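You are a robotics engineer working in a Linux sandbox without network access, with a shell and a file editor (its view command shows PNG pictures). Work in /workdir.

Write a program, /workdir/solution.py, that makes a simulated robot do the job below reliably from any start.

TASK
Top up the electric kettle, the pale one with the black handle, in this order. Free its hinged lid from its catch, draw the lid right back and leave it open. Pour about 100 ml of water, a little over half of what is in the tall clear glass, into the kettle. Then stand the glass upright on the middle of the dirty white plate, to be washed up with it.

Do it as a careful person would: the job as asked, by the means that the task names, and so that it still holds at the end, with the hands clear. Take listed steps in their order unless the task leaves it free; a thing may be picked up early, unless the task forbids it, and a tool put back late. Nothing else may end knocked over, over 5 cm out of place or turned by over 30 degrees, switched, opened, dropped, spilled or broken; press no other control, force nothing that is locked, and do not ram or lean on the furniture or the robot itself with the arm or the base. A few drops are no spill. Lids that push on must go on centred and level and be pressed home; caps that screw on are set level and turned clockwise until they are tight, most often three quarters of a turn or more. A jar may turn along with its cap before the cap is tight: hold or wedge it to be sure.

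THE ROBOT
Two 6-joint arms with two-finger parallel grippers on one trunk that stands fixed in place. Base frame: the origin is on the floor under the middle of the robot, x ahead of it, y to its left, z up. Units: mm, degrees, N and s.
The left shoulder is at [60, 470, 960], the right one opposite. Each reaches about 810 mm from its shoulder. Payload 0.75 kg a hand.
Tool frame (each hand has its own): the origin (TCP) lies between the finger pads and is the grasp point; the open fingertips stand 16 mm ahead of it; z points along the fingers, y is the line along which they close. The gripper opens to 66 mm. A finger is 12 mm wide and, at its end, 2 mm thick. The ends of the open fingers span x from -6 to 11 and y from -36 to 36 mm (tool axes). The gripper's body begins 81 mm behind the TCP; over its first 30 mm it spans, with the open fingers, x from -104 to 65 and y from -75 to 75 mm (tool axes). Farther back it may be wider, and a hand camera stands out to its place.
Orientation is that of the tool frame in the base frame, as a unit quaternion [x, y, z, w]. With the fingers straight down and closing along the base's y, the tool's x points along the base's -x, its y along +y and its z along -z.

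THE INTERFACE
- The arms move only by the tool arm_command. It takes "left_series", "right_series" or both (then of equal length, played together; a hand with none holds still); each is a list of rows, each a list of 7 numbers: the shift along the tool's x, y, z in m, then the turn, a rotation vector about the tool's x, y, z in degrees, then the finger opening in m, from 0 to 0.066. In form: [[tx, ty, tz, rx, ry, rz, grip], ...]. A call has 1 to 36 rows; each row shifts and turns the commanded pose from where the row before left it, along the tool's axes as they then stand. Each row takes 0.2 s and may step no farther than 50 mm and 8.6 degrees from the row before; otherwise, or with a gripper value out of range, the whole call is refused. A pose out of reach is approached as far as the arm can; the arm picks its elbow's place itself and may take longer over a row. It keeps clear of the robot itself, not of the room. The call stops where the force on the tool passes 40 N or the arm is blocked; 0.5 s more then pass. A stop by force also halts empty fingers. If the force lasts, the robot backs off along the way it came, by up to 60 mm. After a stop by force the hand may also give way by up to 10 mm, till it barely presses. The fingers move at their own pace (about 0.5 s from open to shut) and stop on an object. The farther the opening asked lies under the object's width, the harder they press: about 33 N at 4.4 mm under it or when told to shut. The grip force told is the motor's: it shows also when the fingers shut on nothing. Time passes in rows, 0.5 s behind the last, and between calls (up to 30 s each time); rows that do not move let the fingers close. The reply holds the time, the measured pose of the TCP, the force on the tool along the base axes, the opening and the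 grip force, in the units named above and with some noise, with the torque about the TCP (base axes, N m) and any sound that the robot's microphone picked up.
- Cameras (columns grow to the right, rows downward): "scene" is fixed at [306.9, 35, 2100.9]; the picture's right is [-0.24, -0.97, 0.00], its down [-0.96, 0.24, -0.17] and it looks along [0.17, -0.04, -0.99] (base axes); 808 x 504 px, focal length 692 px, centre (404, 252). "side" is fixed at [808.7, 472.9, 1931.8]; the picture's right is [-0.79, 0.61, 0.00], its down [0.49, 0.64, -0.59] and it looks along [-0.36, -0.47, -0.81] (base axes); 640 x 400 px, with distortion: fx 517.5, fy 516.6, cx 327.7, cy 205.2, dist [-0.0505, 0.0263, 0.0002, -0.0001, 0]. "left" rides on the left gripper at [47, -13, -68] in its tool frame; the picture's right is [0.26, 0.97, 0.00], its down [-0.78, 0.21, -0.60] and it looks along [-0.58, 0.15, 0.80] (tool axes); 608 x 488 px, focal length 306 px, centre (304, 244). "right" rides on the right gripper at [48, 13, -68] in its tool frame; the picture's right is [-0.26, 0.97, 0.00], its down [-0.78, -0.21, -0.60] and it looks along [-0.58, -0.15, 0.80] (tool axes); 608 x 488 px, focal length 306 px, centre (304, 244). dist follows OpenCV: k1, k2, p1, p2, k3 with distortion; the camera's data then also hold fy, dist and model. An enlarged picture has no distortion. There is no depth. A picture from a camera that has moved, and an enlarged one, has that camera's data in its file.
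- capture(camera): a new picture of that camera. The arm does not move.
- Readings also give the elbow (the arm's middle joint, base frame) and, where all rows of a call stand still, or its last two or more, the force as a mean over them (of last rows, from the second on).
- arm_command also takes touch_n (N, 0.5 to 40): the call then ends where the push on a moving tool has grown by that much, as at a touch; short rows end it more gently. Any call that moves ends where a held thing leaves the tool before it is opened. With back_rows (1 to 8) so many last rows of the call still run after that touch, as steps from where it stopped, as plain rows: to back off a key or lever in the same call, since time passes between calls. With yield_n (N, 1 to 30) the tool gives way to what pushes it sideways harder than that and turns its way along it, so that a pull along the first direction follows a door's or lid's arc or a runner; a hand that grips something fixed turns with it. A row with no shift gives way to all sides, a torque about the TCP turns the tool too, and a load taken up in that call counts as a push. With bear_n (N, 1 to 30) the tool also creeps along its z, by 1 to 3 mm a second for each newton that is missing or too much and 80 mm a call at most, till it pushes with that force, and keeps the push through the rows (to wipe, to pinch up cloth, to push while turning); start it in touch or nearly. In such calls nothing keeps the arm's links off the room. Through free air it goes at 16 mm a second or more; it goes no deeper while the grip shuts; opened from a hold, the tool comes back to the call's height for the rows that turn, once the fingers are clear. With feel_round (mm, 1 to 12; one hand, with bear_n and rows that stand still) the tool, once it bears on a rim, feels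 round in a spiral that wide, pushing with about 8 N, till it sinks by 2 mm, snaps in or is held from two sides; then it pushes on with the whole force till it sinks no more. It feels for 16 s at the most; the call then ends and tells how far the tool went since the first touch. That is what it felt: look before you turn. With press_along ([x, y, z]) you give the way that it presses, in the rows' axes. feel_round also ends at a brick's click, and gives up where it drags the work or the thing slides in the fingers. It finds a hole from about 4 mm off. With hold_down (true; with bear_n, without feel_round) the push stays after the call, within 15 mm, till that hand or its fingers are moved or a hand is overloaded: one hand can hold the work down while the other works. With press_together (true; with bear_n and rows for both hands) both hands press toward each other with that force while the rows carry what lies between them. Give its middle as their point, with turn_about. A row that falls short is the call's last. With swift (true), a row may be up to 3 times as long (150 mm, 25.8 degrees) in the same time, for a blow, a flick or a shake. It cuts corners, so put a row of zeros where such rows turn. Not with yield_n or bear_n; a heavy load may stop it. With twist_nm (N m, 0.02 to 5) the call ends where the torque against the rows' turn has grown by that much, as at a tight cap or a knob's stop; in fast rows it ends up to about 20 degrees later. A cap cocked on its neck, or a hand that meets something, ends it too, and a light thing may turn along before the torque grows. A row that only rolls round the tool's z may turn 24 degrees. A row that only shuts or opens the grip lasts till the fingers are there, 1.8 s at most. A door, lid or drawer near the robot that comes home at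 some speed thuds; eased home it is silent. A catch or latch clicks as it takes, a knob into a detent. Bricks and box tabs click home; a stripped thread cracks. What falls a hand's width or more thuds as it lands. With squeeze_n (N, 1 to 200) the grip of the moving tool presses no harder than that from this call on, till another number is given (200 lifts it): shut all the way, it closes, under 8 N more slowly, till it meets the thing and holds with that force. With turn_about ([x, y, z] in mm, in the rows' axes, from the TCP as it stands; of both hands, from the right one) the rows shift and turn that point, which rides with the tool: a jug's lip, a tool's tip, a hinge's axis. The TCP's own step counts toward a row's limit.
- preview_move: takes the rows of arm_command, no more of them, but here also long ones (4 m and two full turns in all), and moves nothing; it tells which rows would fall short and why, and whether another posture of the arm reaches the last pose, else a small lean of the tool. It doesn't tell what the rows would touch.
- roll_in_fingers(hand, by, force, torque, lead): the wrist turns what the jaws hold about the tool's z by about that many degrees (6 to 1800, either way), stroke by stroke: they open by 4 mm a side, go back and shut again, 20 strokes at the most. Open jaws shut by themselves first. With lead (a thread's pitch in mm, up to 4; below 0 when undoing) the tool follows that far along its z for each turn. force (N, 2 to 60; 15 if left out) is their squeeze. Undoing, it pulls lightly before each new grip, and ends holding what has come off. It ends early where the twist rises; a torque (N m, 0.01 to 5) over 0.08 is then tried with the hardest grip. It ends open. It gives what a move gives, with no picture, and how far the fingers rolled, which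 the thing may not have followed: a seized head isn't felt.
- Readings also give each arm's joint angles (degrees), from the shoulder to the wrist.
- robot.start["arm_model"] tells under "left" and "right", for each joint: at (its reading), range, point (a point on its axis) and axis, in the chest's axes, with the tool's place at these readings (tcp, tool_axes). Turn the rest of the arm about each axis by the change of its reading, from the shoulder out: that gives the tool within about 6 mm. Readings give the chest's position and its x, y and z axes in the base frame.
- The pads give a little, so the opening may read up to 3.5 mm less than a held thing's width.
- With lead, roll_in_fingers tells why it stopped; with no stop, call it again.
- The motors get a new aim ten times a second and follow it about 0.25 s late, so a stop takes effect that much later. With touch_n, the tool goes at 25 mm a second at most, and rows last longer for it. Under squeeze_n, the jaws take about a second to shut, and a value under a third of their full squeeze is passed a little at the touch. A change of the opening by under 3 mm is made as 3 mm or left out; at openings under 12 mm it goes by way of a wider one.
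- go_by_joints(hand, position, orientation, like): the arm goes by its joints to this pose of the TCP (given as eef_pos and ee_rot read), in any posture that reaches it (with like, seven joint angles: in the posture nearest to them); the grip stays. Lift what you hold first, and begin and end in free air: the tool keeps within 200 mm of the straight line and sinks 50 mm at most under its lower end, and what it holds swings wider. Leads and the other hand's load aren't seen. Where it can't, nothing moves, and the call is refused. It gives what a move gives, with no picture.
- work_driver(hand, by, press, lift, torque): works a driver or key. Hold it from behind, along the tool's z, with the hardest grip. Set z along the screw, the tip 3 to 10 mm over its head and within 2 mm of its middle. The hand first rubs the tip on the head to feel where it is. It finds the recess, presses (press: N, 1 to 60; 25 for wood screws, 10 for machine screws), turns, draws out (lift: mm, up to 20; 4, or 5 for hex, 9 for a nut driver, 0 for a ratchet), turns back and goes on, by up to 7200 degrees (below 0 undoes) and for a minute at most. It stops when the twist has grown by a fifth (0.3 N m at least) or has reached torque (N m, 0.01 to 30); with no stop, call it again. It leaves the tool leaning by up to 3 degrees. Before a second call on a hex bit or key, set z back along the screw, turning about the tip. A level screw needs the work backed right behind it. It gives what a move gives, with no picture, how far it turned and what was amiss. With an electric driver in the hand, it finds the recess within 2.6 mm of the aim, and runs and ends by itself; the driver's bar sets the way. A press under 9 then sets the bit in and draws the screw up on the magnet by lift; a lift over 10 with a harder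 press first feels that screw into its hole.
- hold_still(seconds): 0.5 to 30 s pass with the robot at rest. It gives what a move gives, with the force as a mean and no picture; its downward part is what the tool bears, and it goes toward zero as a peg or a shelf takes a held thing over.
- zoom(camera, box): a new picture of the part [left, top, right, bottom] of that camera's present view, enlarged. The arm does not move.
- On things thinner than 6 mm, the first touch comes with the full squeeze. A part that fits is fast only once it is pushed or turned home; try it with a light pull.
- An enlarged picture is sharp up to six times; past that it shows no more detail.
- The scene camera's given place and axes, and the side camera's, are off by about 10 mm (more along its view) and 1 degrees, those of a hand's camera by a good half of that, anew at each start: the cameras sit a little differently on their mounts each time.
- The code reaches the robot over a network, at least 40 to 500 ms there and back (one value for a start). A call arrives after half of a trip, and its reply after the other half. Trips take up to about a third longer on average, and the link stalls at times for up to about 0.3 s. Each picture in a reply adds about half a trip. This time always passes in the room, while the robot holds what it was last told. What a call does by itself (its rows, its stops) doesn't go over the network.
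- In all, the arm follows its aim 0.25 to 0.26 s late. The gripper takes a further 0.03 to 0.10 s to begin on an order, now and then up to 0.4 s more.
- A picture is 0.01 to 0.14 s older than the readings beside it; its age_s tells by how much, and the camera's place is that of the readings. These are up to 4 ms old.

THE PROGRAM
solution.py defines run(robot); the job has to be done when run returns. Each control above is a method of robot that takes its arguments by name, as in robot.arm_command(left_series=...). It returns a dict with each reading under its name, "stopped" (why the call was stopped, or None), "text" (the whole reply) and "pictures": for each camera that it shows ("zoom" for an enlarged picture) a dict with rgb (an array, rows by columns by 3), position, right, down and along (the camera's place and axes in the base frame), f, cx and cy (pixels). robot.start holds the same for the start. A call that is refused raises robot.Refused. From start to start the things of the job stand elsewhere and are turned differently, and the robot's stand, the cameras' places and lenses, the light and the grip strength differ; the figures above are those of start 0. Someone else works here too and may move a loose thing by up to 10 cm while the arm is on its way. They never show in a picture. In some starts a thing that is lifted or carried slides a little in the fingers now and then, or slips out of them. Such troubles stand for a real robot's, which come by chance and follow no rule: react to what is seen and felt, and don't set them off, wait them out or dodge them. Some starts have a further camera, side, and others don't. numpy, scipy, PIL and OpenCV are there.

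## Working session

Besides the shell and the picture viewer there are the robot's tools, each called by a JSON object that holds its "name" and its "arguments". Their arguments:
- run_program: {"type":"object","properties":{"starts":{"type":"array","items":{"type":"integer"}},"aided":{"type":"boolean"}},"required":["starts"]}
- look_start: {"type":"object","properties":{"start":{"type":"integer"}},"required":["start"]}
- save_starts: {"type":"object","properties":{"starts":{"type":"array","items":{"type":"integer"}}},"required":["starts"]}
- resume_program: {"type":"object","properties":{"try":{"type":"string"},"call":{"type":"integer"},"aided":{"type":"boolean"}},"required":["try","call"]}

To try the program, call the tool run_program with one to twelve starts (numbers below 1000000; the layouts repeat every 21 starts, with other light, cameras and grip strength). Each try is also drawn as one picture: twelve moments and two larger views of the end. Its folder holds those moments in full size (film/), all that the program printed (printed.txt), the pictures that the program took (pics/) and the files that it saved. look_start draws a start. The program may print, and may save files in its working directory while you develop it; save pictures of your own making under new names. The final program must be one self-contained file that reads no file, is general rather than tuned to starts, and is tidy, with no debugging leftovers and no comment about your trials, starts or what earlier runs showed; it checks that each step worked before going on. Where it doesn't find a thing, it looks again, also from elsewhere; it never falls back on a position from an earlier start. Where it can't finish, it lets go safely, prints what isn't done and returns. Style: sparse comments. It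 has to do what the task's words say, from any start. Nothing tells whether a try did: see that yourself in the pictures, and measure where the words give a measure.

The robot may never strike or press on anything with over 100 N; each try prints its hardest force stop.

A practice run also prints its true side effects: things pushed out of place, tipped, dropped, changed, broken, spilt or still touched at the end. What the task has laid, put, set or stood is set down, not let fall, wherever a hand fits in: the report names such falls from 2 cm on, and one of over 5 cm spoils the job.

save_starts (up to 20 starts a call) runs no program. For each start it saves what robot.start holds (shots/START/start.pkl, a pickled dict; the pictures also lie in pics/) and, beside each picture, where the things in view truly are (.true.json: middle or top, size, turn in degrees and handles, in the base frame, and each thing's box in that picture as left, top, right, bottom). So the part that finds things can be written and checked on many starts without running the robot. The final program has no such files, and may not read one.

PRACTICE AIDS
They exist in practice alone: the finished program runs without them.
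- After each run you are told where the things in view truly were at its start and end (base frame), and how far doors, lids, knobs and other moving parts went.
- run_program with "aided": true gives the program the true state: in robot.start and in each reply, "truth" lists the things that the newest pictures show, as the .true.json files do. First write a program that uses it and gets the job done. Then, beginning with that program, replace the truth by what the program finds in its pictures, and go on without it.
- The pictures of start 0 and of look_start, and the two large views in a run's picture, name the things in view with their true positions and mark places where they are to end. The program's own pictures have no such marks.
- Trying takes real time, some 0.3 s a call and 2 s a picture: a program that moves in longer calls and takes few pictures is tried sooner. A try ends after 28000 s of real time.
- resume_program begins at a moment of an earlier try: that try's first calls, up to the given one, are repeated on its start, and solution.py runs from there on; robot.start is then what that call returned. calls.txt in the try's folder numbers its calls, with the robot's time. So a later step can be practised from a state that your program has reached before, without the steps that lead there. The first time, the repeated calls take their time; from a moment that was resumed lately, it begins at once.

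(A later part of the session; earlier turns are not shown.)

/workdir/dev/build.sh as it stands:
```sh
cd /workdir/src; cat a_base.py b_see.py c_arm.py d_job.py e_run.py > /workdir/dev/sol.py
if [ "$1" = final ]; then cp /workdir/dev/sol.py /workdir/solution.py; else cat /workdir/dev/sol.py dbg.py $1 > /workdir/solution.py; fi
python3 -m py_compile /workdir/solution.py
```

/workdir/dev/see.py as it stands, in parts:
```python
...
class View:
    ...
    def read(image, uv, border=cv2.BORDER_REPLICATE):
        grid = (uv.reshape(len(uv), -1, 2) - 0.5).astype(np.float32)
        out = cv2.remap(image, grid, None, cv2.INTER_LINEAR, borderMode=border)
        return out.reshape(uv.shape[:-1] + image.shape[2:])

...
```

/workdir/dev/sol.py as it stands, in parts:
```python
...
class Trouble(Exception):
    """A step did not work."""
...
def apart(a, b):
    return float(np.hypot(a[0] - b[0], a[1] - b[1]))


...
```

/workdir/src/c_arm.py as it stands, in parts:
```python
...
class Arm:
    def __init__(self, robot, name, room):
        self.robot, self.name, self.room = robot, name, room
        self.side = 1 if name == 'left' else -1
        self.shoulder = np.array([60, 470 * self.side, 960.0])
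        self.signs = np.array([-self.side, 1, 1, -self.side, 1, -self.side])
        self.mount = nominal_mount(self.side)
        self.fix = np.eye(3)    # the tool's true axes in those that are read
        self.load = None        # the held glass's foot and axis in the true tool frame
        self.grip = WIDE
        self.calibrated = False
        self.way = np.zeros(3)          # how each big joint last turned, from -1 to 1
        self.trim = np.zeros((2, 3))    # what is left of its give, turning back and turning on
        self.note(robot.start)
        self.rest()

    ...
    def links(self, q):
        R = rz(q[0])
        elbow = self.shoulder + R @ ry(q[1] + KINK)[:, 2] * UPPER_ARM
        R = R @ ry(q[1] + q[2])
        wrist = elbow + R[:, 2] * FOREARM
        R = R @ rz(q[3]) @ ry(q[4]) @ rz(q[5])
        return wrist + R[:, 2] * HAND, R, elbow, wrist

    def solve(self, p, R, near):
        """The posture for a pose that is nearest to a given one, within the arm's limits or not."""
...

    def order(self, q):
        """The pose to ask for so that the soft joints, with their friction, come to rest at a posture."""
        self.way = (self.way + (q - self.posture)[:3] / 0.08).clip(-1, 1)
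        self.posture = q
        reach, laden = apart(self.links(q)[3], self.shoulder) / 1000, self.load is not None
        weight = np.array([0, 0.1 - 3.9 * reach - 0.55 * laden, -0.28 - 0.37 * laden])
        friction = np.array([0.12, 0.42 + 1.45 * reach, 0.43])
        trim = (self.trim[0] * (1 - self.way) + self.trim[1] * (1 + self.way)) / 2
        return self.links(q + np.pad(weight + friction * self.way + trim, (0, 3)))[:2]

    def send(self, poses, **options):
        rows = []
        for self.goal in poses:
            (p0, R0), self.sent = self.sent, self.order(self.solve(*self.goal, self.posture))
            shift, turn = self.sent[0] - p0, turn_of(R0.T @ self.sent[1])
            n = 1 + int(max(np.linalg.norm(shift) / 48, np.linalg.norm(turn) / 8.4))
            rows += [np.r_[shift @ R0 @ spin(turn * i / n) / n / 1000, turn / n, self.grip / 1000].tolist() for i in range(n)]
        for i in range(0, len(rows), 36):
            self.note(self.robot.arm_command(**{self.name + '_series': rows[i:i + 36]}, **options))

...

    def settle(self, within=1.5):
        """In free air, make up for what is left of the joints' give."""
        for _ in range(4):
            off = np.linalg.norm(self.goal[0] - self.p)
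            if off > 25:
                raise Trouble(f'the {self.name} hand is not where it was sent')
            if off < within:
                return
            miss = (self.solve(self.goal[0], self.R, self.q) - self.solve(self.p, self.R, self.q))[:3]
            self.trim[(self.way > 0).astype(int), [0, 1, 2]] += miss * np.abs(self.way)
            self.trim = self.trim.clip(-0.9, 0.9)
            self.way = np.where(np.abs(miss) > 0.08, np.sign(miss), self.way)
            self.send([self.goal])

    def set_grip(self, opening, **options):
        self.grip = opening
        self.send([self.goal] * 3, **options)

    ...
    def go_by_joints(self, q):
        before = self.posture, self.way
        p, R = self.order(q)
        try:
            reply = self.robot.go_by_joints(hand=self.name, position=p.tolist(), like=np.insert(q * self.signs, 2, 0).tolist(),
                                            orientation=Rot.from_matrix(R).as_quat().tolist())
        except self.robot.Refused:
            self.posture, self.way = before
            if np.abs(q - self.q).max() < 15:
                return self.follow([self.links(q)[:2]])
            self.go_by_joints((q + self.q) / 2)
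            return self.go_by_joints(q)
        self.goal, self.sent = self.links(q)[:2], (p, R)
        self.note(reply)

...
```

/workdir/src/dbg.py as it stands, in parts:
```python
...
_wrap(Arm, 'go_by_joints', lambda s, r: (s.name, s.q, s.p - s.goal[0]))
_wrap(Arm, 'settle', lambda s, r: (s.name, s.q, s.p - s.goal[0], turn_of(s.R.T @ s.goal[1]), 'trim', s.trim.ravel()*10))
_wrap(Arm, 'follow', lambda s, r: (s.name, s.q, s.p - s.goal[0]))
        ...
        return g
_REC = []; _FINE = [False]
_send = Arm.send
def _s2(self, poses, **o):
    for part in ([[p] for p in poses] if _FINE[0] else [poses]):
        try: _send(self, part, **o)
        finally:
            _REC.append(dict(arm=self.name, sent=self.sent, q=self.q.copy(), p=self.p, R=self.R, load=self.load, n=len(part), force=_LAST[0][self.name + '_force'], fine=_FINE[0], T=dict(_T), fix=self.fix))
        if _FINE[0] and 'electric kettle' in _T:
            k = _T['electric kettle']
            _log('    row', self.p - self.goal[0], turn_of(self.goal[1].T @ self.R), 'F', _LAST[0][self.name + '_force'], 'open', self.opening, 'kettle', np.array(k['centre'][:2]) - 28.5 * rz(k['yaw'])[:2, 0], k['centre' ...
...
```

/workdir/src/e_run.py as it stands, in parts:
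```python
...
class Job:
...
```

```bash
cd /workdir; for s in 7 3; do sed -n '/swing_lid/,$p' runs/013_start$s/log.txt | grep -v "look\|follow" | sed 's/F \[[^]]*\]//; s/1008.0//' | cut -c1-125 | awk 'NR>12'; done
```

```text
    row [-1.   1.9 -2.3] [0.  0.8 0.4]  open 65.9 kettle [367.2  36.8]  37.0 0 lid -0.0 q [-59.4  -4.1  90.4   7.5  38.4  -8.
    row [-0.1  0.4 -4.8] [0.  1.  0.2]  open 65.9 kettle [367.2  36.8]  37.0 0 lid -0.0 q [-59.2  -3.7  90.3   7.2  38.3  -8.
    row [ 1.4 -1.8  1.1] [ 0.2 -0.  -0.1]  open 65.9 kettle [367.2  36.8]  37.0 0 lid -0.0 q [-59.2  -3.5  89.5   6.8  37.9  
    row [0.2 0.2 2.5] [ 0.1 -0.2  0.1]  open 65.9 kettle [367.2  36.8]  37.0 0 lid -0.0 q [-59.2  -4.1  90.    7.1  37.8  -8.
    row [-0.4  1.6 -0.4] [0.1 0.1 0.1]  open 65.9 kettle [367.2  36.8]  37.0 0 lid -0.0 q [-59.2  -4.2  90.6   7.2  37.7  -8.
  -> settle ('left', ([-59.2,  -4.2,  90.6,   7.2,  37.7,  -8.7]), ([-0.4,  1.6, -0.4]), ([-0.1, -0.1, -0.1]), 'trim', ([ 0. 
    row [-0.6  1.7 -0.5] [0.1 0.2 0.1]  open 65.9 kettle [367.2  36.8]  37.0 0 lid -0.0 q [-59.2  -4.3  90.6   7.2  37.7  -8.
  #12 kettle_outline [359.   29.1 916.9   0.    0.   38.    0. ] sharp 0.17 true=True err [-8.2 -7.7  6.9] dyaw 1.0 lid -0.0
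    row [-0.4  1.8 -0.6] [0.1 0.2 0.1]  open 65.9 kettle [367.2  36.8]  37.0 0 lid -0.0 q [-59.2  -4.3  90.7   7.2  37.7  -8.
    row [-0.2  1.7 -1. ] [ 0.   0.1 -0.1]  open 65.9 kettle [367.2  36.8]  37.0 0 lid -0.0 q [-59.4  -4.5  90.8   7.5  37.7  
    row [-0.3  1.4 -0.3] [ 0.2  0.1 -0.1]  open 65.9 kettle [367.2  36.8]  37.0 0 lid -0.0 q [-59.5  -4.6  90.9   7.6  37.7  
  -> settle ('left', ([-59.5,  -4.6,  90.9,   7.6,  37.7,  -9.2]), ([-0.3,  1.4, -0.3]), ([-0.2, -0.1,  0.1]), 'trim', ([ 0. 
    row [-0.5  0.5 -3.5] [-0.1  0.5 -0.1]  open 65.9 kettle [367.2  36.8]  37.0 0 lid -0.0 q [-59.7  -4.1  90.9   8.1  37.6  
    row [-1.5  0.6 -5. ] [0.  1.1 0.1]  open 65.9 kettle [367.2  36.8]  37.0 0 lid -0.0 q [-59.7  -3.4  90.9   8.1  37.4  -9.
    row [-2.   1.  -3.6] [-0.   0.8  0. ]  open 65.9 kettle [367.2  36.8]  37.0 0 lid -0.0 q [-59.7  -2.9  90.9   8.1  36.7  
    row [-2.4  0.5 -3.6] [0.  0.8 0.1]  open 65.9 kettle [367.2  36.8]  37.0 0 lid -0.0 q [-59.7  -2.2  91.    8.1  36.1  -9.
    row [-2.   0.7 -4.7] [0.1 0.9 0.1]  open 65.9 kettle [367.2  36.8]  37.0 0 lid -0.0 q [-59.5  -1.5  91.    8.   35.4  -9.
    row [-2.3  1.  -4.8] [ 0.2  1.1 -0. ]  open 65.9 kettle [367.2  36.8]  37.0 0 lid -0.0 q [-59.5  -1.3  91.    8.   35.4  
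    row [ 1.3  0.1 -3.1] [-0.1  0.5 -0.2]  open 65.9 kettle [367.2  36.8]  37.0 0 lid -0.0 q [-59.3  -1.   90.6   8.4  34.8 -
    row [-0.3 -0.2  6.3] [ 0.1 -0.5 -0.2]  open 65.9 kettle [367.2  36.8]  37.0 0 lid -0.0 q [-59.4  -1.5  89.9   8.   35.1  
    row [0.3 0.2 7.6] [-0.1 -0.7 -0.1]  open 65.9 kettle [367.2  36.8]  37.0 0 lid -0.0 q [-59.4  -1.6  89.9   8.5  35.  -10.
    row [-1.7  3.  -4.4] [-0.2  0.8 -0. ]  open 65.9 kettle [367.2  36.8]  37.0 0 lid -0.0 q [-59.5  -1.7  91.5   8.6  34.8 -
  -> settle ('left', ([-59.5,  -1.7,  91.5,   8.6,  34.8, -10.2]), ([-1.7,  3. , -4.4]), ([ 0.2, -0.8,  0. ]), 'trim', ([-0. 
    row [ -1.9   1.3 -10.3] [0.1 1.5 0.2]  open 65.9 kettle [367.2  36.8]  37.0 0 lid -0.0 q [-59.4  -0.9  91.6   7.9  34.6  
    row [-1.4  0.4 -8.6] [0.1 1.4 0.2]  open 65.9 kettle [367.2  36.8]  37.0 0 lid -0.0 q [-59.4   0.1  90.7   7.9  34.5  -9.
    row [-1.3  0.7 -7.9] [0.1 1.3 0.2]  open 65.9 kettle [367.2  36.8]  37.0 0 lid -0.0 q [-59.3   1.   90.3   7.8  34.   -9.
    row [-1.2  0.7 -6.8] [0.1 1.3 0.4]  open 65.9 kettle [367.2  36.8]  37.0 0 lid -0.0 q [-59.2   1.2  90.1   7.8  33.8  -9.
    row [ 1.6  0.9 -5.3] [-0.4  0.6  0.1]  open 23.0 kettle [367.2  36.8]  37.0 0 lid 0.1 q [-59.1   1.3  90.    8.8  33.4 -1
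    row [ 1.7  0.8 -5.4] [-0.4  0.6  0.1]  open 23.0 kettle [367.2  36.8]  37.0 0 lid 0.0 q [-59.2   1.3  90.    8.9  33.3 -1
    row [ 1.7  0.8 -5.5] [-0.4  0.6  0.1]  open 23.0 kettle [367.2  36.8]  37.0 0 lid -0.0 q [-59.2   1.3  90.    8.9  33.3 -
  -> set_grip 23.0
    row [ 1.7  0.7 -5.5] [-0.4  0.6  0.1]  open 23.0 kettle [367.2  36.8]  37.0 0 lid -0.0 q [-59.2   1.3  90.    9.   33.3 -
    row [ 1.7  0.7 -5.5] [-0.4  0.6  0.1]  open 23.0 kettle [367.2  36.8]  37.0 0 lid -0.0 q [-59.2   1.3  90.    9.   33.2 -
    row [ 1.7  0.6 -5.5] [-0.4  0.6  0.1]  open 23.0 kettle [367.2  36.8]  37.0 0 lid -0.0 q [-59.2   1.3  90.    9.   33.2 -
    row [ 1.7  0.6 -5.5] [-0.4  0.6  0.1]  open 23.0 kettle [367.2  36.8]  37.0 0 lid -0.0 q [-59.2   1.3  90.    9.   33.2 -
    row [ 1.3  0.5 -6.7] [-0.4  0.7  1. ]  open 23.0 kettle [367.2  36.8]  37.0 0 lid 0.2 q [-58.8   1.3  89.9   7.1  33.3  -
    row [ 0.7  1.2 -6.6] [-0.5  0.7  0.8]  open 22.8 kettle [366.2  36.8]  37.0 0 lid 3.8 q [-57.5   0.9  89.7   1.8  33.4  -
    row [ 0.8  2.  -6. ] [-0.5  0.9  0.2]  open 22.8 kettle [365.5  36.5]  38.0 0 lid 7.7 q [-56.1   0.7  89.2  -3.5  34.   -
    row [ 0.6  2.2 -5.9] [-0.7  0.9  0. ]  open 22.8 kettle [365.5  37.5]  38.0 0 lid 11.2 q [-54.8   0.6  88.7  -8.1  34.6  
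    row [ 0.5  2.5 -6.6] [-0.5  0.7 -0.1]  open 22.8 kettle [365.5  36.5]  38.0 0 lid 14.7 q [-53.3   0.5  88.6 -14.   34.9  
    row [ 0.8  2.6 -6.6] [-0.5  0.7 -0. ]  open 22.8 kettle [364.2  36.8]  37.0 0 lid 18.1 q [-51.9   0.4  88.5 -19.   35.3  
    row [ 0.2  3.6 -6.6] [-0.5  1.  -0.1]  open 22.8 kettle [363.2  36.8]  37.0 0 lid 22.1 q [-50.4   0.3  88.2 -23.7  36.5  
    row [ 0.5  3.3 -6.6] [-0.6  0.9 -0.4]  open 22.7 kettle [363.2  36.8]  37.0 0 lid 26.0 q [-49.    0.4  88.  -28.5  37.3  
    row [ 1.   1.4 -7.6] [-0.6  0.8  0.2]  open 22.7 kettle [363.2  34.8]  37.0 0 lid 28.9 q [-47.6   0.8  87.7 -33.4  37.9  
    row [ 1.1  0.8 -8.1] [-0.8  0.8  0.3]  open 22.7 kettle [363.2  33.8]  37.0 0 lid 32.2 q [-46.4   1.1  87.6 -37.5  38.7  
    row [ 1.4  0.9 -8.6] [-0.8  0.9  0.2]  open 22.5 kettle [364.2  33.8]  37.0 0 lid 35.6 q [-44.9   1.3  87.5 -41.9  39.7  
    row [ 1.4  0.8 -8.7] [-0.9  0.8 -0. ]  open 22.5 kettle [364.2  33.8]  37.0 0 lid 39.0 q [-43.6   1.6  87.5 -46.1  40.7  
    row [ 2.   0.2 -9.3] [-0.9  0.6  0. ]  open 22.5 kettle [364.2  33.8]  37.0 0 lid 42.6 q [-42.2   1.9  87.7 -50.3  41.6  
    row [ 1.2  0.2 -9.8] [-1.1  0.6  0. ]  open 22.5 kettle [364.2  33.8]  37.0 0 lid 45.7 q [-41.    2.1  87.9 -54.   42.5  
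    row [  1.7  -0.  -10.5] [-1.1  0.5 -0.2]  open 22.5 kettle [364.2  33.8]  37.0 0 lid 49.1 q [-39.7   2.5  88.1 -57.9  43.
    row [  1.6   0.1 -10.7] [-1.2  0.6 -0.4]  open 22.5 kettle [364.2  33.8]  37.0 0 lid 52.6 q [-38.4   2.8  88.4 -61.7  44.
    row [  1.6  -0.3 -11.4] [-1.2  0.5 -0.2]  open 22.5 kettle [364.2  33.8]  37.0 0 lid 55.8 q [-37.3   3.2  88.6 -65.1  46.
    row [  1.4  -0.1 -11.6] [-1.1  0.3 -0.5]  open 22.5 kettle [364.2  33.8]  37.0 0 lid 59.3 q [-36.1   3.6  89.3 -69.1  46.
    row [  1.2   0.  -12.3] [-1.1  0.5 -0.6]  open 22.5 kettle [363.2  33.8]  37.0 0 lid 62.7 q [-34.9   4.2  89.5 -72.5  48.
    row [  0.6  -0.9 -12.4] [-1.6  0.8 -0.2]  open 22.5 kettle [363.2  33.8]  37.0 0 lid 65.5 q [-34.1   4.7  89.6 -74.9  49.
    row [  0.7  -1.  -13. ] [-1.4  0.5 -0.7]  open 22.5 kettle [363.2  33.8]  37.0 0 lid 69.2 q [-33.1   5.1  90.4 -78.5  50.
    row [  0.5  -1.  -13.4] [-1.5  0.5 -0.5]  open 22.5 kettle [363.2  33.8]  37.0 0 lid 72.4 q [-32.2   5.6  90.9 -81.7  51.
    row [  0.2  -1.6 -13.7] [-1.5  0.4 -0.5]  open 22.5 kettle [363.2  33.8]  37.0 0 lid 75.6 q [-31.4   6.2  91.4 -84.6  53.
    row [ -0.   -1.2 -13.9] [-1.6  0.6 -0.7]  open 22.5 kettle [363.2  33.8]  37.0 0 lid 79.0 q [-30.5   6.8  91.9 -87.4  54.
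    row [ -0.6  -1.7 -14. ] [-1.7  0.5 -0.4]  open 22.5 kettle [363.2  33.8]  37.0 0 lid 82.0 q [-29.8   7.4  92.6 -90.4  55.
    row [ -1.7  -2.7 -13.9] [-1.8  0.5  0.2]  open 22.5 kettle [363.2  33.8]  37.0 0 lid 82.0 q [-29.8   7.4  92.9 -91.2  55.
    row [ -1.8  -2.9 -13.9] [-1.6  0.4  0.2]  open 49.6 kettle [363.2  33.8]  37.0 0 lid 81.9 q [-29.8   7.4  93.  -91.4  55.
    row [ -1.8  -2.8 -13.9] [-1.6  0.3  0.1]  open 49.6 kettle [363.2  33.8]  37.0 0 lid 81.9 q [-29.8   7.4  93.  -91.4  55.
    row [ -1.8  -2.8 -14. ] [-1.6  0.3  0.1]  open 49.6 kettle [363.2  33.8]  37.0 0 lid 81.9 q [-29.8   7.4  93.  -91.5  55.
  -> set_grip 49.6
    row [-2.2 -0.9 -5.1] [-0.6  0.3 -0.2]  open 49.6 kettle [363.2  33.8]  37.0 0 lid 81.9 q [-29.1   6.6  93.1 -92.   56.4  
    row [-2.9 -0.1 -3.8] [-0.6  0.1 -0.5]  open 49.6 kettle [363.2  33.8]  37.0 0 lid 81.9 q [-27.7   5.4  94.4 -92.   57.8  
    row [-2.4 -0.5 -4. ] [-0.5  0.2 -0.6]  open 49.6 kettle [363.2  33.8]  37.0 0 lid 81.9 q [-26.4   4.6  95.5 -92.   59.2  
    row [-1.9 -0.3 -3.2] [-0.3  0.2 -0.6]  open 49.6 kettle [363.2  33.8]  37.0 0 lid 81.9 q [-24.9   3.6  96.6 -92.   60.6  
    row [-1.5 -0.2 -4.4] [-0.3  0.2 -0.7]  open 49.6 kettle [363.2  33.8]  37.0 0 lid 81.9 q [-23.4   2.8  97.7 -91.7  62.1  
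    row [-2.3 -0.9 -3.2] [-0.5  0.1 -0.3]  open 49.6 kettle [363.2  33.8]  37.0 0 lid 81.9 q [-22.1   1.7  98.6 -91.3  63.2  
    row [-1.8 -0.9 -3. ] [-0.5  0.1 -0.3]  open 49.6 kettle [363.2  33.8]  37.0 0 lid 81.9 q [-21.6   1.5  98.8 -91.2  63.8  
    row [-2.  -0.8 -3.7] [-0.6  0.2 -0.4]  open 65.7 kettle [363.2  33.8]  37.0 0 lid 81.9 q [-21.5   1.5  98.8 -90.9  63.8  
    row [-2.  -0.8 -3.6] [-0.6  0.2 -0.4]  open 65.7 kettle [363.2  33.8]  37.0 0 lid 81.9 q [-21.5   1.5  98.8 -90.9  63.8  
    row [-1.9 -0.8 -3.6] [-0.6  0.2 -0.4]  open 65.7 kettle [363.2  33.8]  37.0 0 lid 81.9 q [-21.5   1.5  98.8 -90.9  63.8  
  -> set_grip 65.7
    row [-2.   0.6 -0.9] [-0.4 -0.   0.3]  open 66.0 kettle [584.3 237.2]  -30.0 0 lid -0.0 q [-20.1   8.6  68.1  -7.8  64.6 
    row [-2.  -0.3 -1. ] [-0.3  0.   0.4]  open 66.0 kettle [584.3 237.2]  -30.0 0 lid -0.0 q [-20.3   9.   68.6  -7.6  63.8 
    row [-0.3 -0.9 -6.3] [-0.7 -0.  -0.1]  open 66.0 kettle [584.3 237.2]  -30.0 0 lid -0.0 q [-20.3   9.6  68.6  -7.6  63.8 
    row [ 2.6 -1.1 -0.9] [-0.1 -0.1  0.1]  open 66.0 kettle [584.3 237.2]  -30.0 0 lid -0.0 q [-20.2   9.8  67.6  -7.6  63.8 
    row [-0.2 -0.4  6.6] [ 0.6 -0.1  0. ]  open 66.0 kettle [584.3 237.2]  -30.0 0 lid -0.0 q [-20.2   9.1  67.3  -7.8  64.1 
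    row [-3.8  2.4 -3.3] [-0.5  0.1 -0.2]  open 66.0 kettle [584.3 237.2]  -30.0 0 lid -0.0 q [-20.    8.4  69.6  -7.9  63.6 
  -> settle ('left', ([-20. ,   8.4,  69.6,  -7.9,  63.6, -76.7]), ([-3.8,  2.4, -3.3]), ([ 0.5, -0.1,  0.2]), 'trim', ([ 1.4
    row [-4.   2.4 -3.2] [-0.5  0.1 -0.2]  open 66.0 kettle [584.3 237.2]  -30.0 0 lid -0.0 q [-20.    8.4  69.7  -7.9  63.6 
  #12 kettle_outline [584.5 237.8 912.1   0.    0.  331.2   0. ] sharp 0.20 true=True err [0.2 0.6 2.1] dyaw 1.2 lid -0.0
    row [-4.6  2.7 -3.3] [-0.6  0.  -0.2]  open 66.0 kettle [584.3 237.2]  -30.0 0 lid -0.0 q [-20.3   8.4  69.7  -7.3  63.6 
    row [-4.8  3.7 -2.4] [-0.5  0.3 -0.2]  open 66.0 kettle [584.3 237.2]  -30.0 0 lid -0.0 q [-20.7   8.4  69.7  -6.4  63.5 
    row [-5.1  3.1 -2.4] [-0.6  0.   0. ]  open 66.0 kettle [584.3 237.2]  -30.0 0 lid -0.0 q [-21.1   8.4  69.7  -5.4  63.4 
    row [ 0.2  0.2 -3. ] [-0.3  0.  -0. ]  open 66.0 kettle [584.3 237.2]  -30.0 0 lid -0.0 q [-21.2   9.5  68.4  -5.3  63.3 
    row [ 1.5 -1.5  1.1] [ 0.3 -0.  -0. ]  open 66.0 kettle [584.3 237.2]  -30.0 0 lid -0.0 q [-21.4   9.6  67.6  -5.2  63.3 
    row [0.1 2.  7.1] [ 0.9 -0.1 -0.1]  open 66.0 kettle [584.3 237.2]  -30.0 0 lid -0.0 q [-21.    9.   67.6  -5.6  63.4 -80
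    row [-3.5  2.1 -0.4] [-0.2  0.  -0.2]  open 66.0 kettle [584.3 237.2]  -30.0 0 lid -0.0 q [-21.2   8.6  69.1  -5.4  63.4 
  -> settle ('left', ([-21.2,   8.6,  69.1,  -5.4,  63.4, -80.5]), ([-3.5,  2.1, -0.4]), ([ 0.2, -0. ,  0.2]), 'trim', ([ 0.6
    row [-2.5  0.1 -6. ] [-0.9  0.1 -0.1]  open 66.0 kettle [584.3 237.2]  -30.0 0 lid -0.0 q [-21.4   9.4  69.2  -5.3  63.1 
    row [-3.   0.7 -7.5] [-1.2  0.2  0.1]  open 66.0 kettle [584.3 237.2]  -30.0 0 lid -0.0 q [-21.4  10.1  69.2  -5.4  62.8 
    row [-3.5  1.5 -5.3] [-1.1  0.2  0. ]  open 66.0 kettle [584.3 237.2]  -30.0 0 lid -0.0 q [-21.4  10.6  69.3  -5.4  62.1 
    row [-5.2  2.7 -0.9] [-0.8  0.2 -0. ]  open 65.8 kettle [584.3 237.2]  -30.0 0 lid -0.0 q [-21.4  10.7  69.3  -5.4  61.6 
    row [-5.2  2.6  0.5] [-0.6  0.   0. ]  open 65.8 kettle [585.3 237.2]  -30.0 0 lid -0.0 q [-21.4  10.8  69.2  -5.4  61.3 
    row [ 1.2 -1.  -3.5] [-0.6  0.   0. ]  open 66.0 kettle [585.3 237.2]  -30.0 0 lid -0.0 q [-21.6  12.4  67.8  -5.1  61.2 
    row [-2.5  0.2 11.8] [ 1.3 -0.2 -0.1]  open 66.0 kettle [585.3 237.2]  -30.0 0 lid -0.0 q [-21.6  10.8  67.8  -5.2  60.9 
    row [-2.6  0.3 11.4] [ 1.2 -0.2 -0. ]  open 66.0 kettle [585.3 237.2]  -30.0 0 lid -0.0 q [-21.6  10.8  68.   -5.2  60.8 
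    row [-1.4  1.4 -2.5] [-0.4  0.1 -0.2]  open 65.4 kettle [585.3 237.2]  -30.0 0 lid -0.0 q [-21.4  11.5  69.   -5.4  60.6 
  -> settle ('left', ([-21.4,  11.5,  69. ,  -5.4,  60.6, -80.6]), ([-1.4,  1.4, -2.5]), ([ 0.4, -0.1,  0.2]), 'trim', ([ 1.5
    row [-1.3  1.2 -1.9] [-0.3 -0.2 -0.1]  open 65.8 kettle [585.3 237.2]  -30.0 0 lid -0.0 q [-21.5  11.8  68.6  -5.1  60.7 
    row [-2.7  2.  -0. ] [-0.3 -0.  -0.2]  open 65.6 kettle [585.3 237.2]  -30.0 0 lid -0.0 q [-21.5  12.3  68.2  -5.2  60.7 
    row [-3.4  2.1  1.6] [-0.2  0.  -0.2]  open 65.5 kettle [585.3 237.2]  -30.0 0 lid -0.0 q [-21.6  12.8  67.8  -5.2  60.3 
    row [-3.7  2.1  3.3] [ 0.  -0.1 -0.1]  open 65.5 kettle [585.3 237.2]  -30.0 0 lid -0.0 q [-21.7  13.5  67.3  -5.2  60.  
    row [-3.7  2.   4.1] [ 0.1 -0.  -0.1]  open 65.5 kettle [585.3 237.2]  -30.0 0 lid -0.0 q [-21.7  13.7  67.1  -5.2  59.9 
    row [-2.6  1.2  1.5] [ 0.1 -0.  -0.1]  open 65.8 kettle [585.3 237.2]  -30.0 0 lid -0.0 q [-21.8  14.1  66.7  -5.1  59.9 
    row [-2.   1.2 -3.3] [-0.6  0.  -0. ]  open 66.0 kettle [586.3 237.2]  -30.0 0 lid -0.0 q [-21.8  14.8  65.4  -5.1  61.  
    row [-1.8  1.4 -8.3] [-1.2  0.1 -0.1]  open 66.0 kettle [586.3 236.2]  -30.0 0 lid -0.0 q [-21.8  15.6  64.2  -5.   62.1 
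    row [ -1.8   1.2 -13.1] [-2.   0.1 -0.1]  open 66.0 kettle [588.3 236.2]  -30.0 0 lid -0.0 q [-21.8  16.   63.5  -5.   62
    row [ -1.9   1.6 -14.4] [-2.2  0.1 -0.2]  open 66.0 kettle [590.3 235.2]  -30.0 0 lid 1.7 q [-21.8  15.9  63.4  -5.1  61.
    row [-4.3  2.1 -3.9] [-0.9 -0.1 -0.2]  open 66.0 kettle [590.3 235.2]  -30.0 0 lid 9.3 q [-21.7  13.9  64.8  -5.5  59.3 -
    row [-4.6  1.9 -3.1] [-1.1 -0.2 -0.3]  open 66.0 kettle [590.3 235.2]  -30.0 0 lid 12.7 q [-21.7  13.1  65.6  -5.7  57.6 
    row [-4.8  1.3 -3.9] [-1.1  0.  -0.1]  open 66.0 kettle [590.3 235.2]  -30.0 0 lid 15.3 q [-21.7  12.3  66.9  -6.1  55.3 
    row [-4.4  0.9 -3.6] [-1.   0.2 -0.1]  open 66.0 kettle [590.3 235.2]  -30.0 0 lid 18.4 q [-21.6  11.8  67.5  -6.8  53.5 
    row [-4.   0.7 -4.5] [-1.2  0.2 -0.2]  open 66.0 kettle [590.3 235.2]  -30.0 0 lid 20.6 q [-21.6  11.3  68.2  -7.2  51.9 
    row [-4.1  0.9 -4.6] [-0.9  0.1 -0.2]  open 66.0 kettle [590.3 235.2]  -30.0 0 lid 23.2 q [-21.5  10.4  69.5  -7.6  49.4 
    row [-3.9  0.4 -5. ] [-1.   0.1 -0.2]  open 66.0 kettle [590.3 235.2]  -30.0 0 lid 25.9 q [-21.5  10.   70.4  -8.2  47.  
    row [-3.7  0.7 -5. ] [-1.2  0.2 -0.1]  open 66.0 kettle [590.3 235.2]  -30.0 0 lid 28.9 q [-21.4   9.4  71.4  -8.9  44.7 
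    row [-3.5  1.3 -5.6] [-1.4  0.3 -0. ]  open 66.0 kettle [590.3 235.2]  -30.0 0 lid 31.6 q [-21.3   8.8  72.6  -9.8  42.  
    row [-3.1  1.9 -5. ] [-1.  -0.  -0.2]  open 66.0 kettle [590.3 235.2]  -30.0 0 lid 35.6 q [-21.2   7.8  74.9 -10.7  37.5 
    row [-3.2  1.5 -5.2] [-1.3  0.2 -0.2]  open 66.0 kettle [590.3 235.2]  -30.0 0 lid 39.5 q [-21.1   7.2  76.6 -12.6  33.9 
    row [-3.6  1.2 -5.2] [-1.1  0.1 -0.1]  open 66.0 kettle [590.3 235.2]  -30.0 0 lid 43.7 q [-21.1   6.4  78.8 -14.8  29.2 
    row [-3.1  0.6 -5. ] [-1.1  0.3 -0.1]  open 66.0 kettle [590.3 235.2]  -30.0 0 lid 48.9 q [-21.1   6.1  80.4 -18.   24.9 
    row [ -0.9  -0.5 -14.6] [-1.9  0.5 -0.1]  open 66.0 kettle [590.3 235.2]  -30.0 0 lid 49.6 q [-21.1   6.9  81.4 -20.8  22
    row [  0.6   0.5 -16.2] [-2.   0.  -0.5]  open 66.0 kettle [590.3 235.2]  -30.0 0 lid 54.1 q [-21.1   7.6  81.1 -21.6  20
    row [  1.    0.5 -15.6] [-2.1  0.1 -0.1]  open 66.0 kettle [590.3 235.2]  -30.0 0 lid 59.2 q [-21.1   8.2  80.2 -22.6  19
    row [  1.4   1.  -14.5] [-1.7 -0.  -0. ]  open 66.0 kettle [590.3 235.2]  -30.0 0 lid 64.3 q [-21.2   9.1  78.7 -21.7  19
    row [  1.2   1.2 -14.1] [-1.6 -0.2 -0.1]  open 66.0 kettle [590.3 235.2]  -30.0 0 lid 68.3 q [-21.3   9.9  77.2 -20.6  20
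    row [  1.6   1.5 -14.3] [-1.6 -0.2 -0.1]  open 66.0 kettle [590.3 235.2]  -30.0 0 lid 72.8 q [-21.3  11.   75.6 -19.9  20
    row [  1.3   1.7 -14.1] [-1.7 -0.1 -0.1]  open 66.0 kettle [590.3 235.2]  -30.0 0 lid 80.9 q [-21.4  11.9  74.  -19.3  21
    row [  1.8   1.3 -14.4] [-1.7 -0.1 -0.1]  open 66.0 kettle [590.3 235.2]  -30.0 0 lid 82.0 q [-21.4  12.4  73.3 -19.1  21
    row [-2.   2.  -3.9] [-0.9 -0.1 -0.1]  open 66.0 kettle [590.3 235.2]  -30.0 0 lid 82.0 q [-21.4  10.7  73.9 -19.2  21.8 
    row [-2.2  0.3 -5. ] [-0.9  0.1 -0.1]  open 66.0 kettle [590.3 235.2]  -30.0 0 lid 82.0 q [-21.4   8.8  76.2 -19.8  21.6 
    row [-2.7 -0.1 -5.7] [-0.8  0.  -0.2]  open 66.0 kettle [590.3 235.2]  -30.0 0 lid 82.0 q [-21.3   6.7  78.8 -20.7  21.2 
    row [-3.5 -0.2 -5.5] [-0.7  0.2 -0.1]  open 66.0 kettle [590.3 235.2]  -30.0 0 lid 82.0 q [-21.1   4.6  81.  -21.3  21.  
    row [-3.2 -0.4 -5.5] [-0.6  0.  -0.1]  open 66.0 kettle [590.3 235.2]  -30.0 0 lid 82.0 q [-20.9   2.7  83.  -21.9  20.9 
    row [-2.5  0.4 -3.9] [-0.5  0.1 -0.1]  open 66.0 kettle [590.3 235.2]  -30.0 0 lid 82.0 q [-20.6   0.7  84.7 -22.7  21.2 
    row [-2.6  0.2 -4.3] [-0.5  0.1 -0.1]  open 66.0 kettle [590.3 235.2]  -30.0 0 lid 82.0 q [-20.5   0.1  85.3 -22.9  21.3 
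    row [-2.9  0.4 -4.2] [-0.5  0.1 -0.1]  open 66.0 kettle [590.3 235.2]  -30.0 0 lid 82.0 q [-20.5   0.   85.4 -22.9  21.3 
    row [-3.   0.5 -4.4] [-0.6  0.1 -0.3]  open 66.0 kettle [590.3 235.2]  -30.0 0 lid 82.0 q [-20.5   0.   85.4 -22.9  21.3 
    row [-3.1  0.6 -4.5] [-0.6  0.1 -0.3]  open 66.0 kettle [590.3 235.2]  -30.0 0 lid 82.0 q [-20.5   0.   85.5 -22.9  21.4 
  -> set_grip 66.0
```

```bash
cd /workdir; python3 - <<'E'
s=open('src/c_arm.py').read()
s=s.replace("""        self.way = np.zeros(3)          # how each big joint last turned, from -1 to 1
        self.trim = np.zeros((2, 3))    # what is left of its give, turning back and turning on
""","""        self.lead = np.zeros(3)     # how far the big joints are sent on against their friction
""")
a=s.index("    def order(self"); b=s.index("    def send(")
s=s[:a]+'''    def give(self, q):
        """By how much weight and friction hold the three big joints off their aims."""
        reach, laden = apart(self.links(q)[3], self.shoulder) / 1000, self.load is not None
        return (np.array([0, 0.1 - 3.9 * reach - 0.55 * laden, -0.28 - 0.37 * laden]),
                np.array([0.12, 0.42 + 1.45 * reach, 0.43]))

    def order(self, q):
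        """The pose to ask for so that the arm comes to a posture."""
        weight, friction = self.give(q)
        turn, self.posture = (q - self.posture)[:3], q
        want = (self.lead + 12 * turn).clip(np.minimum(self.lead, -friction), np.maximum(self.lead, friction))
        self.lead = want + (want.clip(-friction, friction) - want) * (np.abs(turn) / 6).clip(0, 1)
        return self.links(q + np.pad(weight + self.lead, (0, 3)))[:2]

'''+s[b:]
a=s.index("    def settle(self"); b=s.index("    def set_grip(")
s=s[:a]+'''    def settle(self, within=1.5):
        """In free air, make up for what is left of the joints' give."""
        for _ in range(5):
            off = np.linalg.norm(self.goal[0] - self.p)
            if off > 25:
                raise Trouble(f'the {self.name} hand is not where it was sent')
            if off < within:
                return
            miss = (self.solve(self.goal[0], self.R, self.q) - self.solve(self.p, self.R, self.q))[:3]
            friction = self.give(self.q)[1]
            back = (np.abs(miss) > 0.1) & (self.lead * np.sign(miss) < 0.3 * friction)
            self.lead = np.where(back, 0.4 * friction * np.sign(miss), self.lead + 0.8 * miss)
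            self.send([self.goal])

'''+s[b:]
s=s.replace("self.posture, self.way","self.posture, self.lead")
open('src/c_arm.py','w').write(s)
s=open('src/dbg.py').read()
s=s.replace("'trim', s.trim.ravel()*10","'lead', s.lead*10")
s=s.replace("if _FINE[0] and 'electric kettle' in _T:","if _FINE[0] and 'electric kettle' in _T or _ROWS[0]:").replace("_FINE = [False]","_FINE = [False]; _ROWS = [False]")
open('src/dbg.py','w').write(s)
E
cat > dev/x_lid.py <<'E'
_sw = Job.swing_lid
def _sw2(self, *a):
    _ROWS[0] = True
    _sw(self, *a)
    _ROWS[0] = False
    raise Trouble('test end')
Job.swing_lid = _sw2
E
sh dev/build.sh /workdir/dev/x_lid.py
```

```text
(no output)
```

{"name": "run_program", "arguments": {"starts": [7,3], "aided": true}}

```text
start 7: the program ran to its end; ended at 75 s after 68 calls; force stops 0; side effects: none; picture: runs/014_start7/film.png
truly, at the start (base frame, mm): kettle lid middle [367.0, 38.0, 1109.0], turned to -0.0 degrees (shut 0.0, open 82.0); tall glass middle [519.0, -167.0, 985.0], turned 144.0 degrees; electric kettle middle [390.0, 54.0, 1008.0], turned 37.0 degrees; plate top [430.0, -370.0, 916.0], turned -90.0 degrees; dinner plate middle [430.0, -370.0, 922.0], turned -90.0 degrees; dial middle [570.0, 570.0, 958.0], turned to 0.0 degrees (shut 0.0, open 355.0); dish brush middle [560.0, -555.0, 930.0], turned -82.0 degrees; kitchen timer middle [570.0, 570.0, 927.0], turned -65.0 degrees; fork middle [625.0, -555.0, 921.0], turned -87.0 degrees; cutlery drawer middle [489.0, -468.0, 774.0], slid to 0.0 (shut 0.0, open 420.0)
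truly, at the end (base frame, mm): kettle lid middle [401.0, 64.0, 1166.0], turned to 82.0 degrees (shut 0.0, open 82.0); tall glass middle [519.0, -167.0, 985.0], turned 144.0 degrees; electric kettle middle [384.0, 50.0, 1008.0], turned 37.0 degrees; plate top [430.0, -370.0, 916.0], turned -90.0 degrees; kettle switch middle [461.0, -13.0, 932.0], turned to 0.0 degrees (shut 0.0, open 14.0); dinner plate middle [430.0, -370.0, 922.0], turned -90.0 degrees; teaspoon middle [680.0, 30.0, 917.0], turned 5.0 degrees; milk jug middle [745.0, 290.0, 960.0], turned 10.0 degrees; dish brush middle [560.0, -555.0, 930.0], turned -82.0 degrees
truly, parts that move: kettle lid turns from 0 (shut) to 82 (open) degrees: -0 at the start, -0 to 82 on the way, 82 at the end; dial turns from 0 (shut) to 355 (open) degrees: 0 at the start, 0 to 0 on the way, 0 at the end; cutlery drawer slides from 0 (shut) to 420 (open) mm: 0 at the start, 0 to 0 on the way, 0 at the end; kettle switch turns from 0 (shut) to 14 (open) degrees: -0 at the start, -0 to -0 on the way, 0 at the end
Not done: test end

start 3: the program ran to its end; ended at 73 s after 70 calls; force stops 0; side effects: none; picture: runs/014_start3/film.png
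truly, at the start (base frame, mm): kettle lid middle [585.0, 238.0, 1109.0], turned to -0.0 degrees (shut 0.0, open 82.0); tall glass middle [559.0, 33.0, 985.0], turned 123.0 degrees; electric kettle middle [609.0, 223.0, 1008.0], turned -30.0 degrees; plate top [580.0, -220.0, 916.0], turned -90.0 degrees; dinner plate middle [580.0, -220.0, 922.0], turned -90.0 degrees
truly, at the end (base frame, mm): kettle lid middle [632.0, 211.0, 1166.0], turned to 82.0 degrees (shut 0.0, open 82.0); tall glass middle [559.0, 33.0, 985.0], turned 123.0 degrees; electric kettle middle [613.0, 222.0, 1008.0], turned -30.0 degrees; plate top [580.0, -220.0, 916.0], turned -90.0 degrees; kettle switch middle [586.0, 126.0, 932.0], turned to 0.0 degrees (shut 0.0, open 14.0); teaspoon middle [830.0, 180.0, 917.0], turned 5.0 degrees
truly, parts that move: kettle lid turns from 0 (shut) to 82 (open) degrees: -0 at the start, -0 to 82 on the way, 82 at the end; kettle switch turns from 0 (shut) to 14 (open) degrees: -0 at the start, -0 to -0 on the way, 0 at the end
Not done: test end
```

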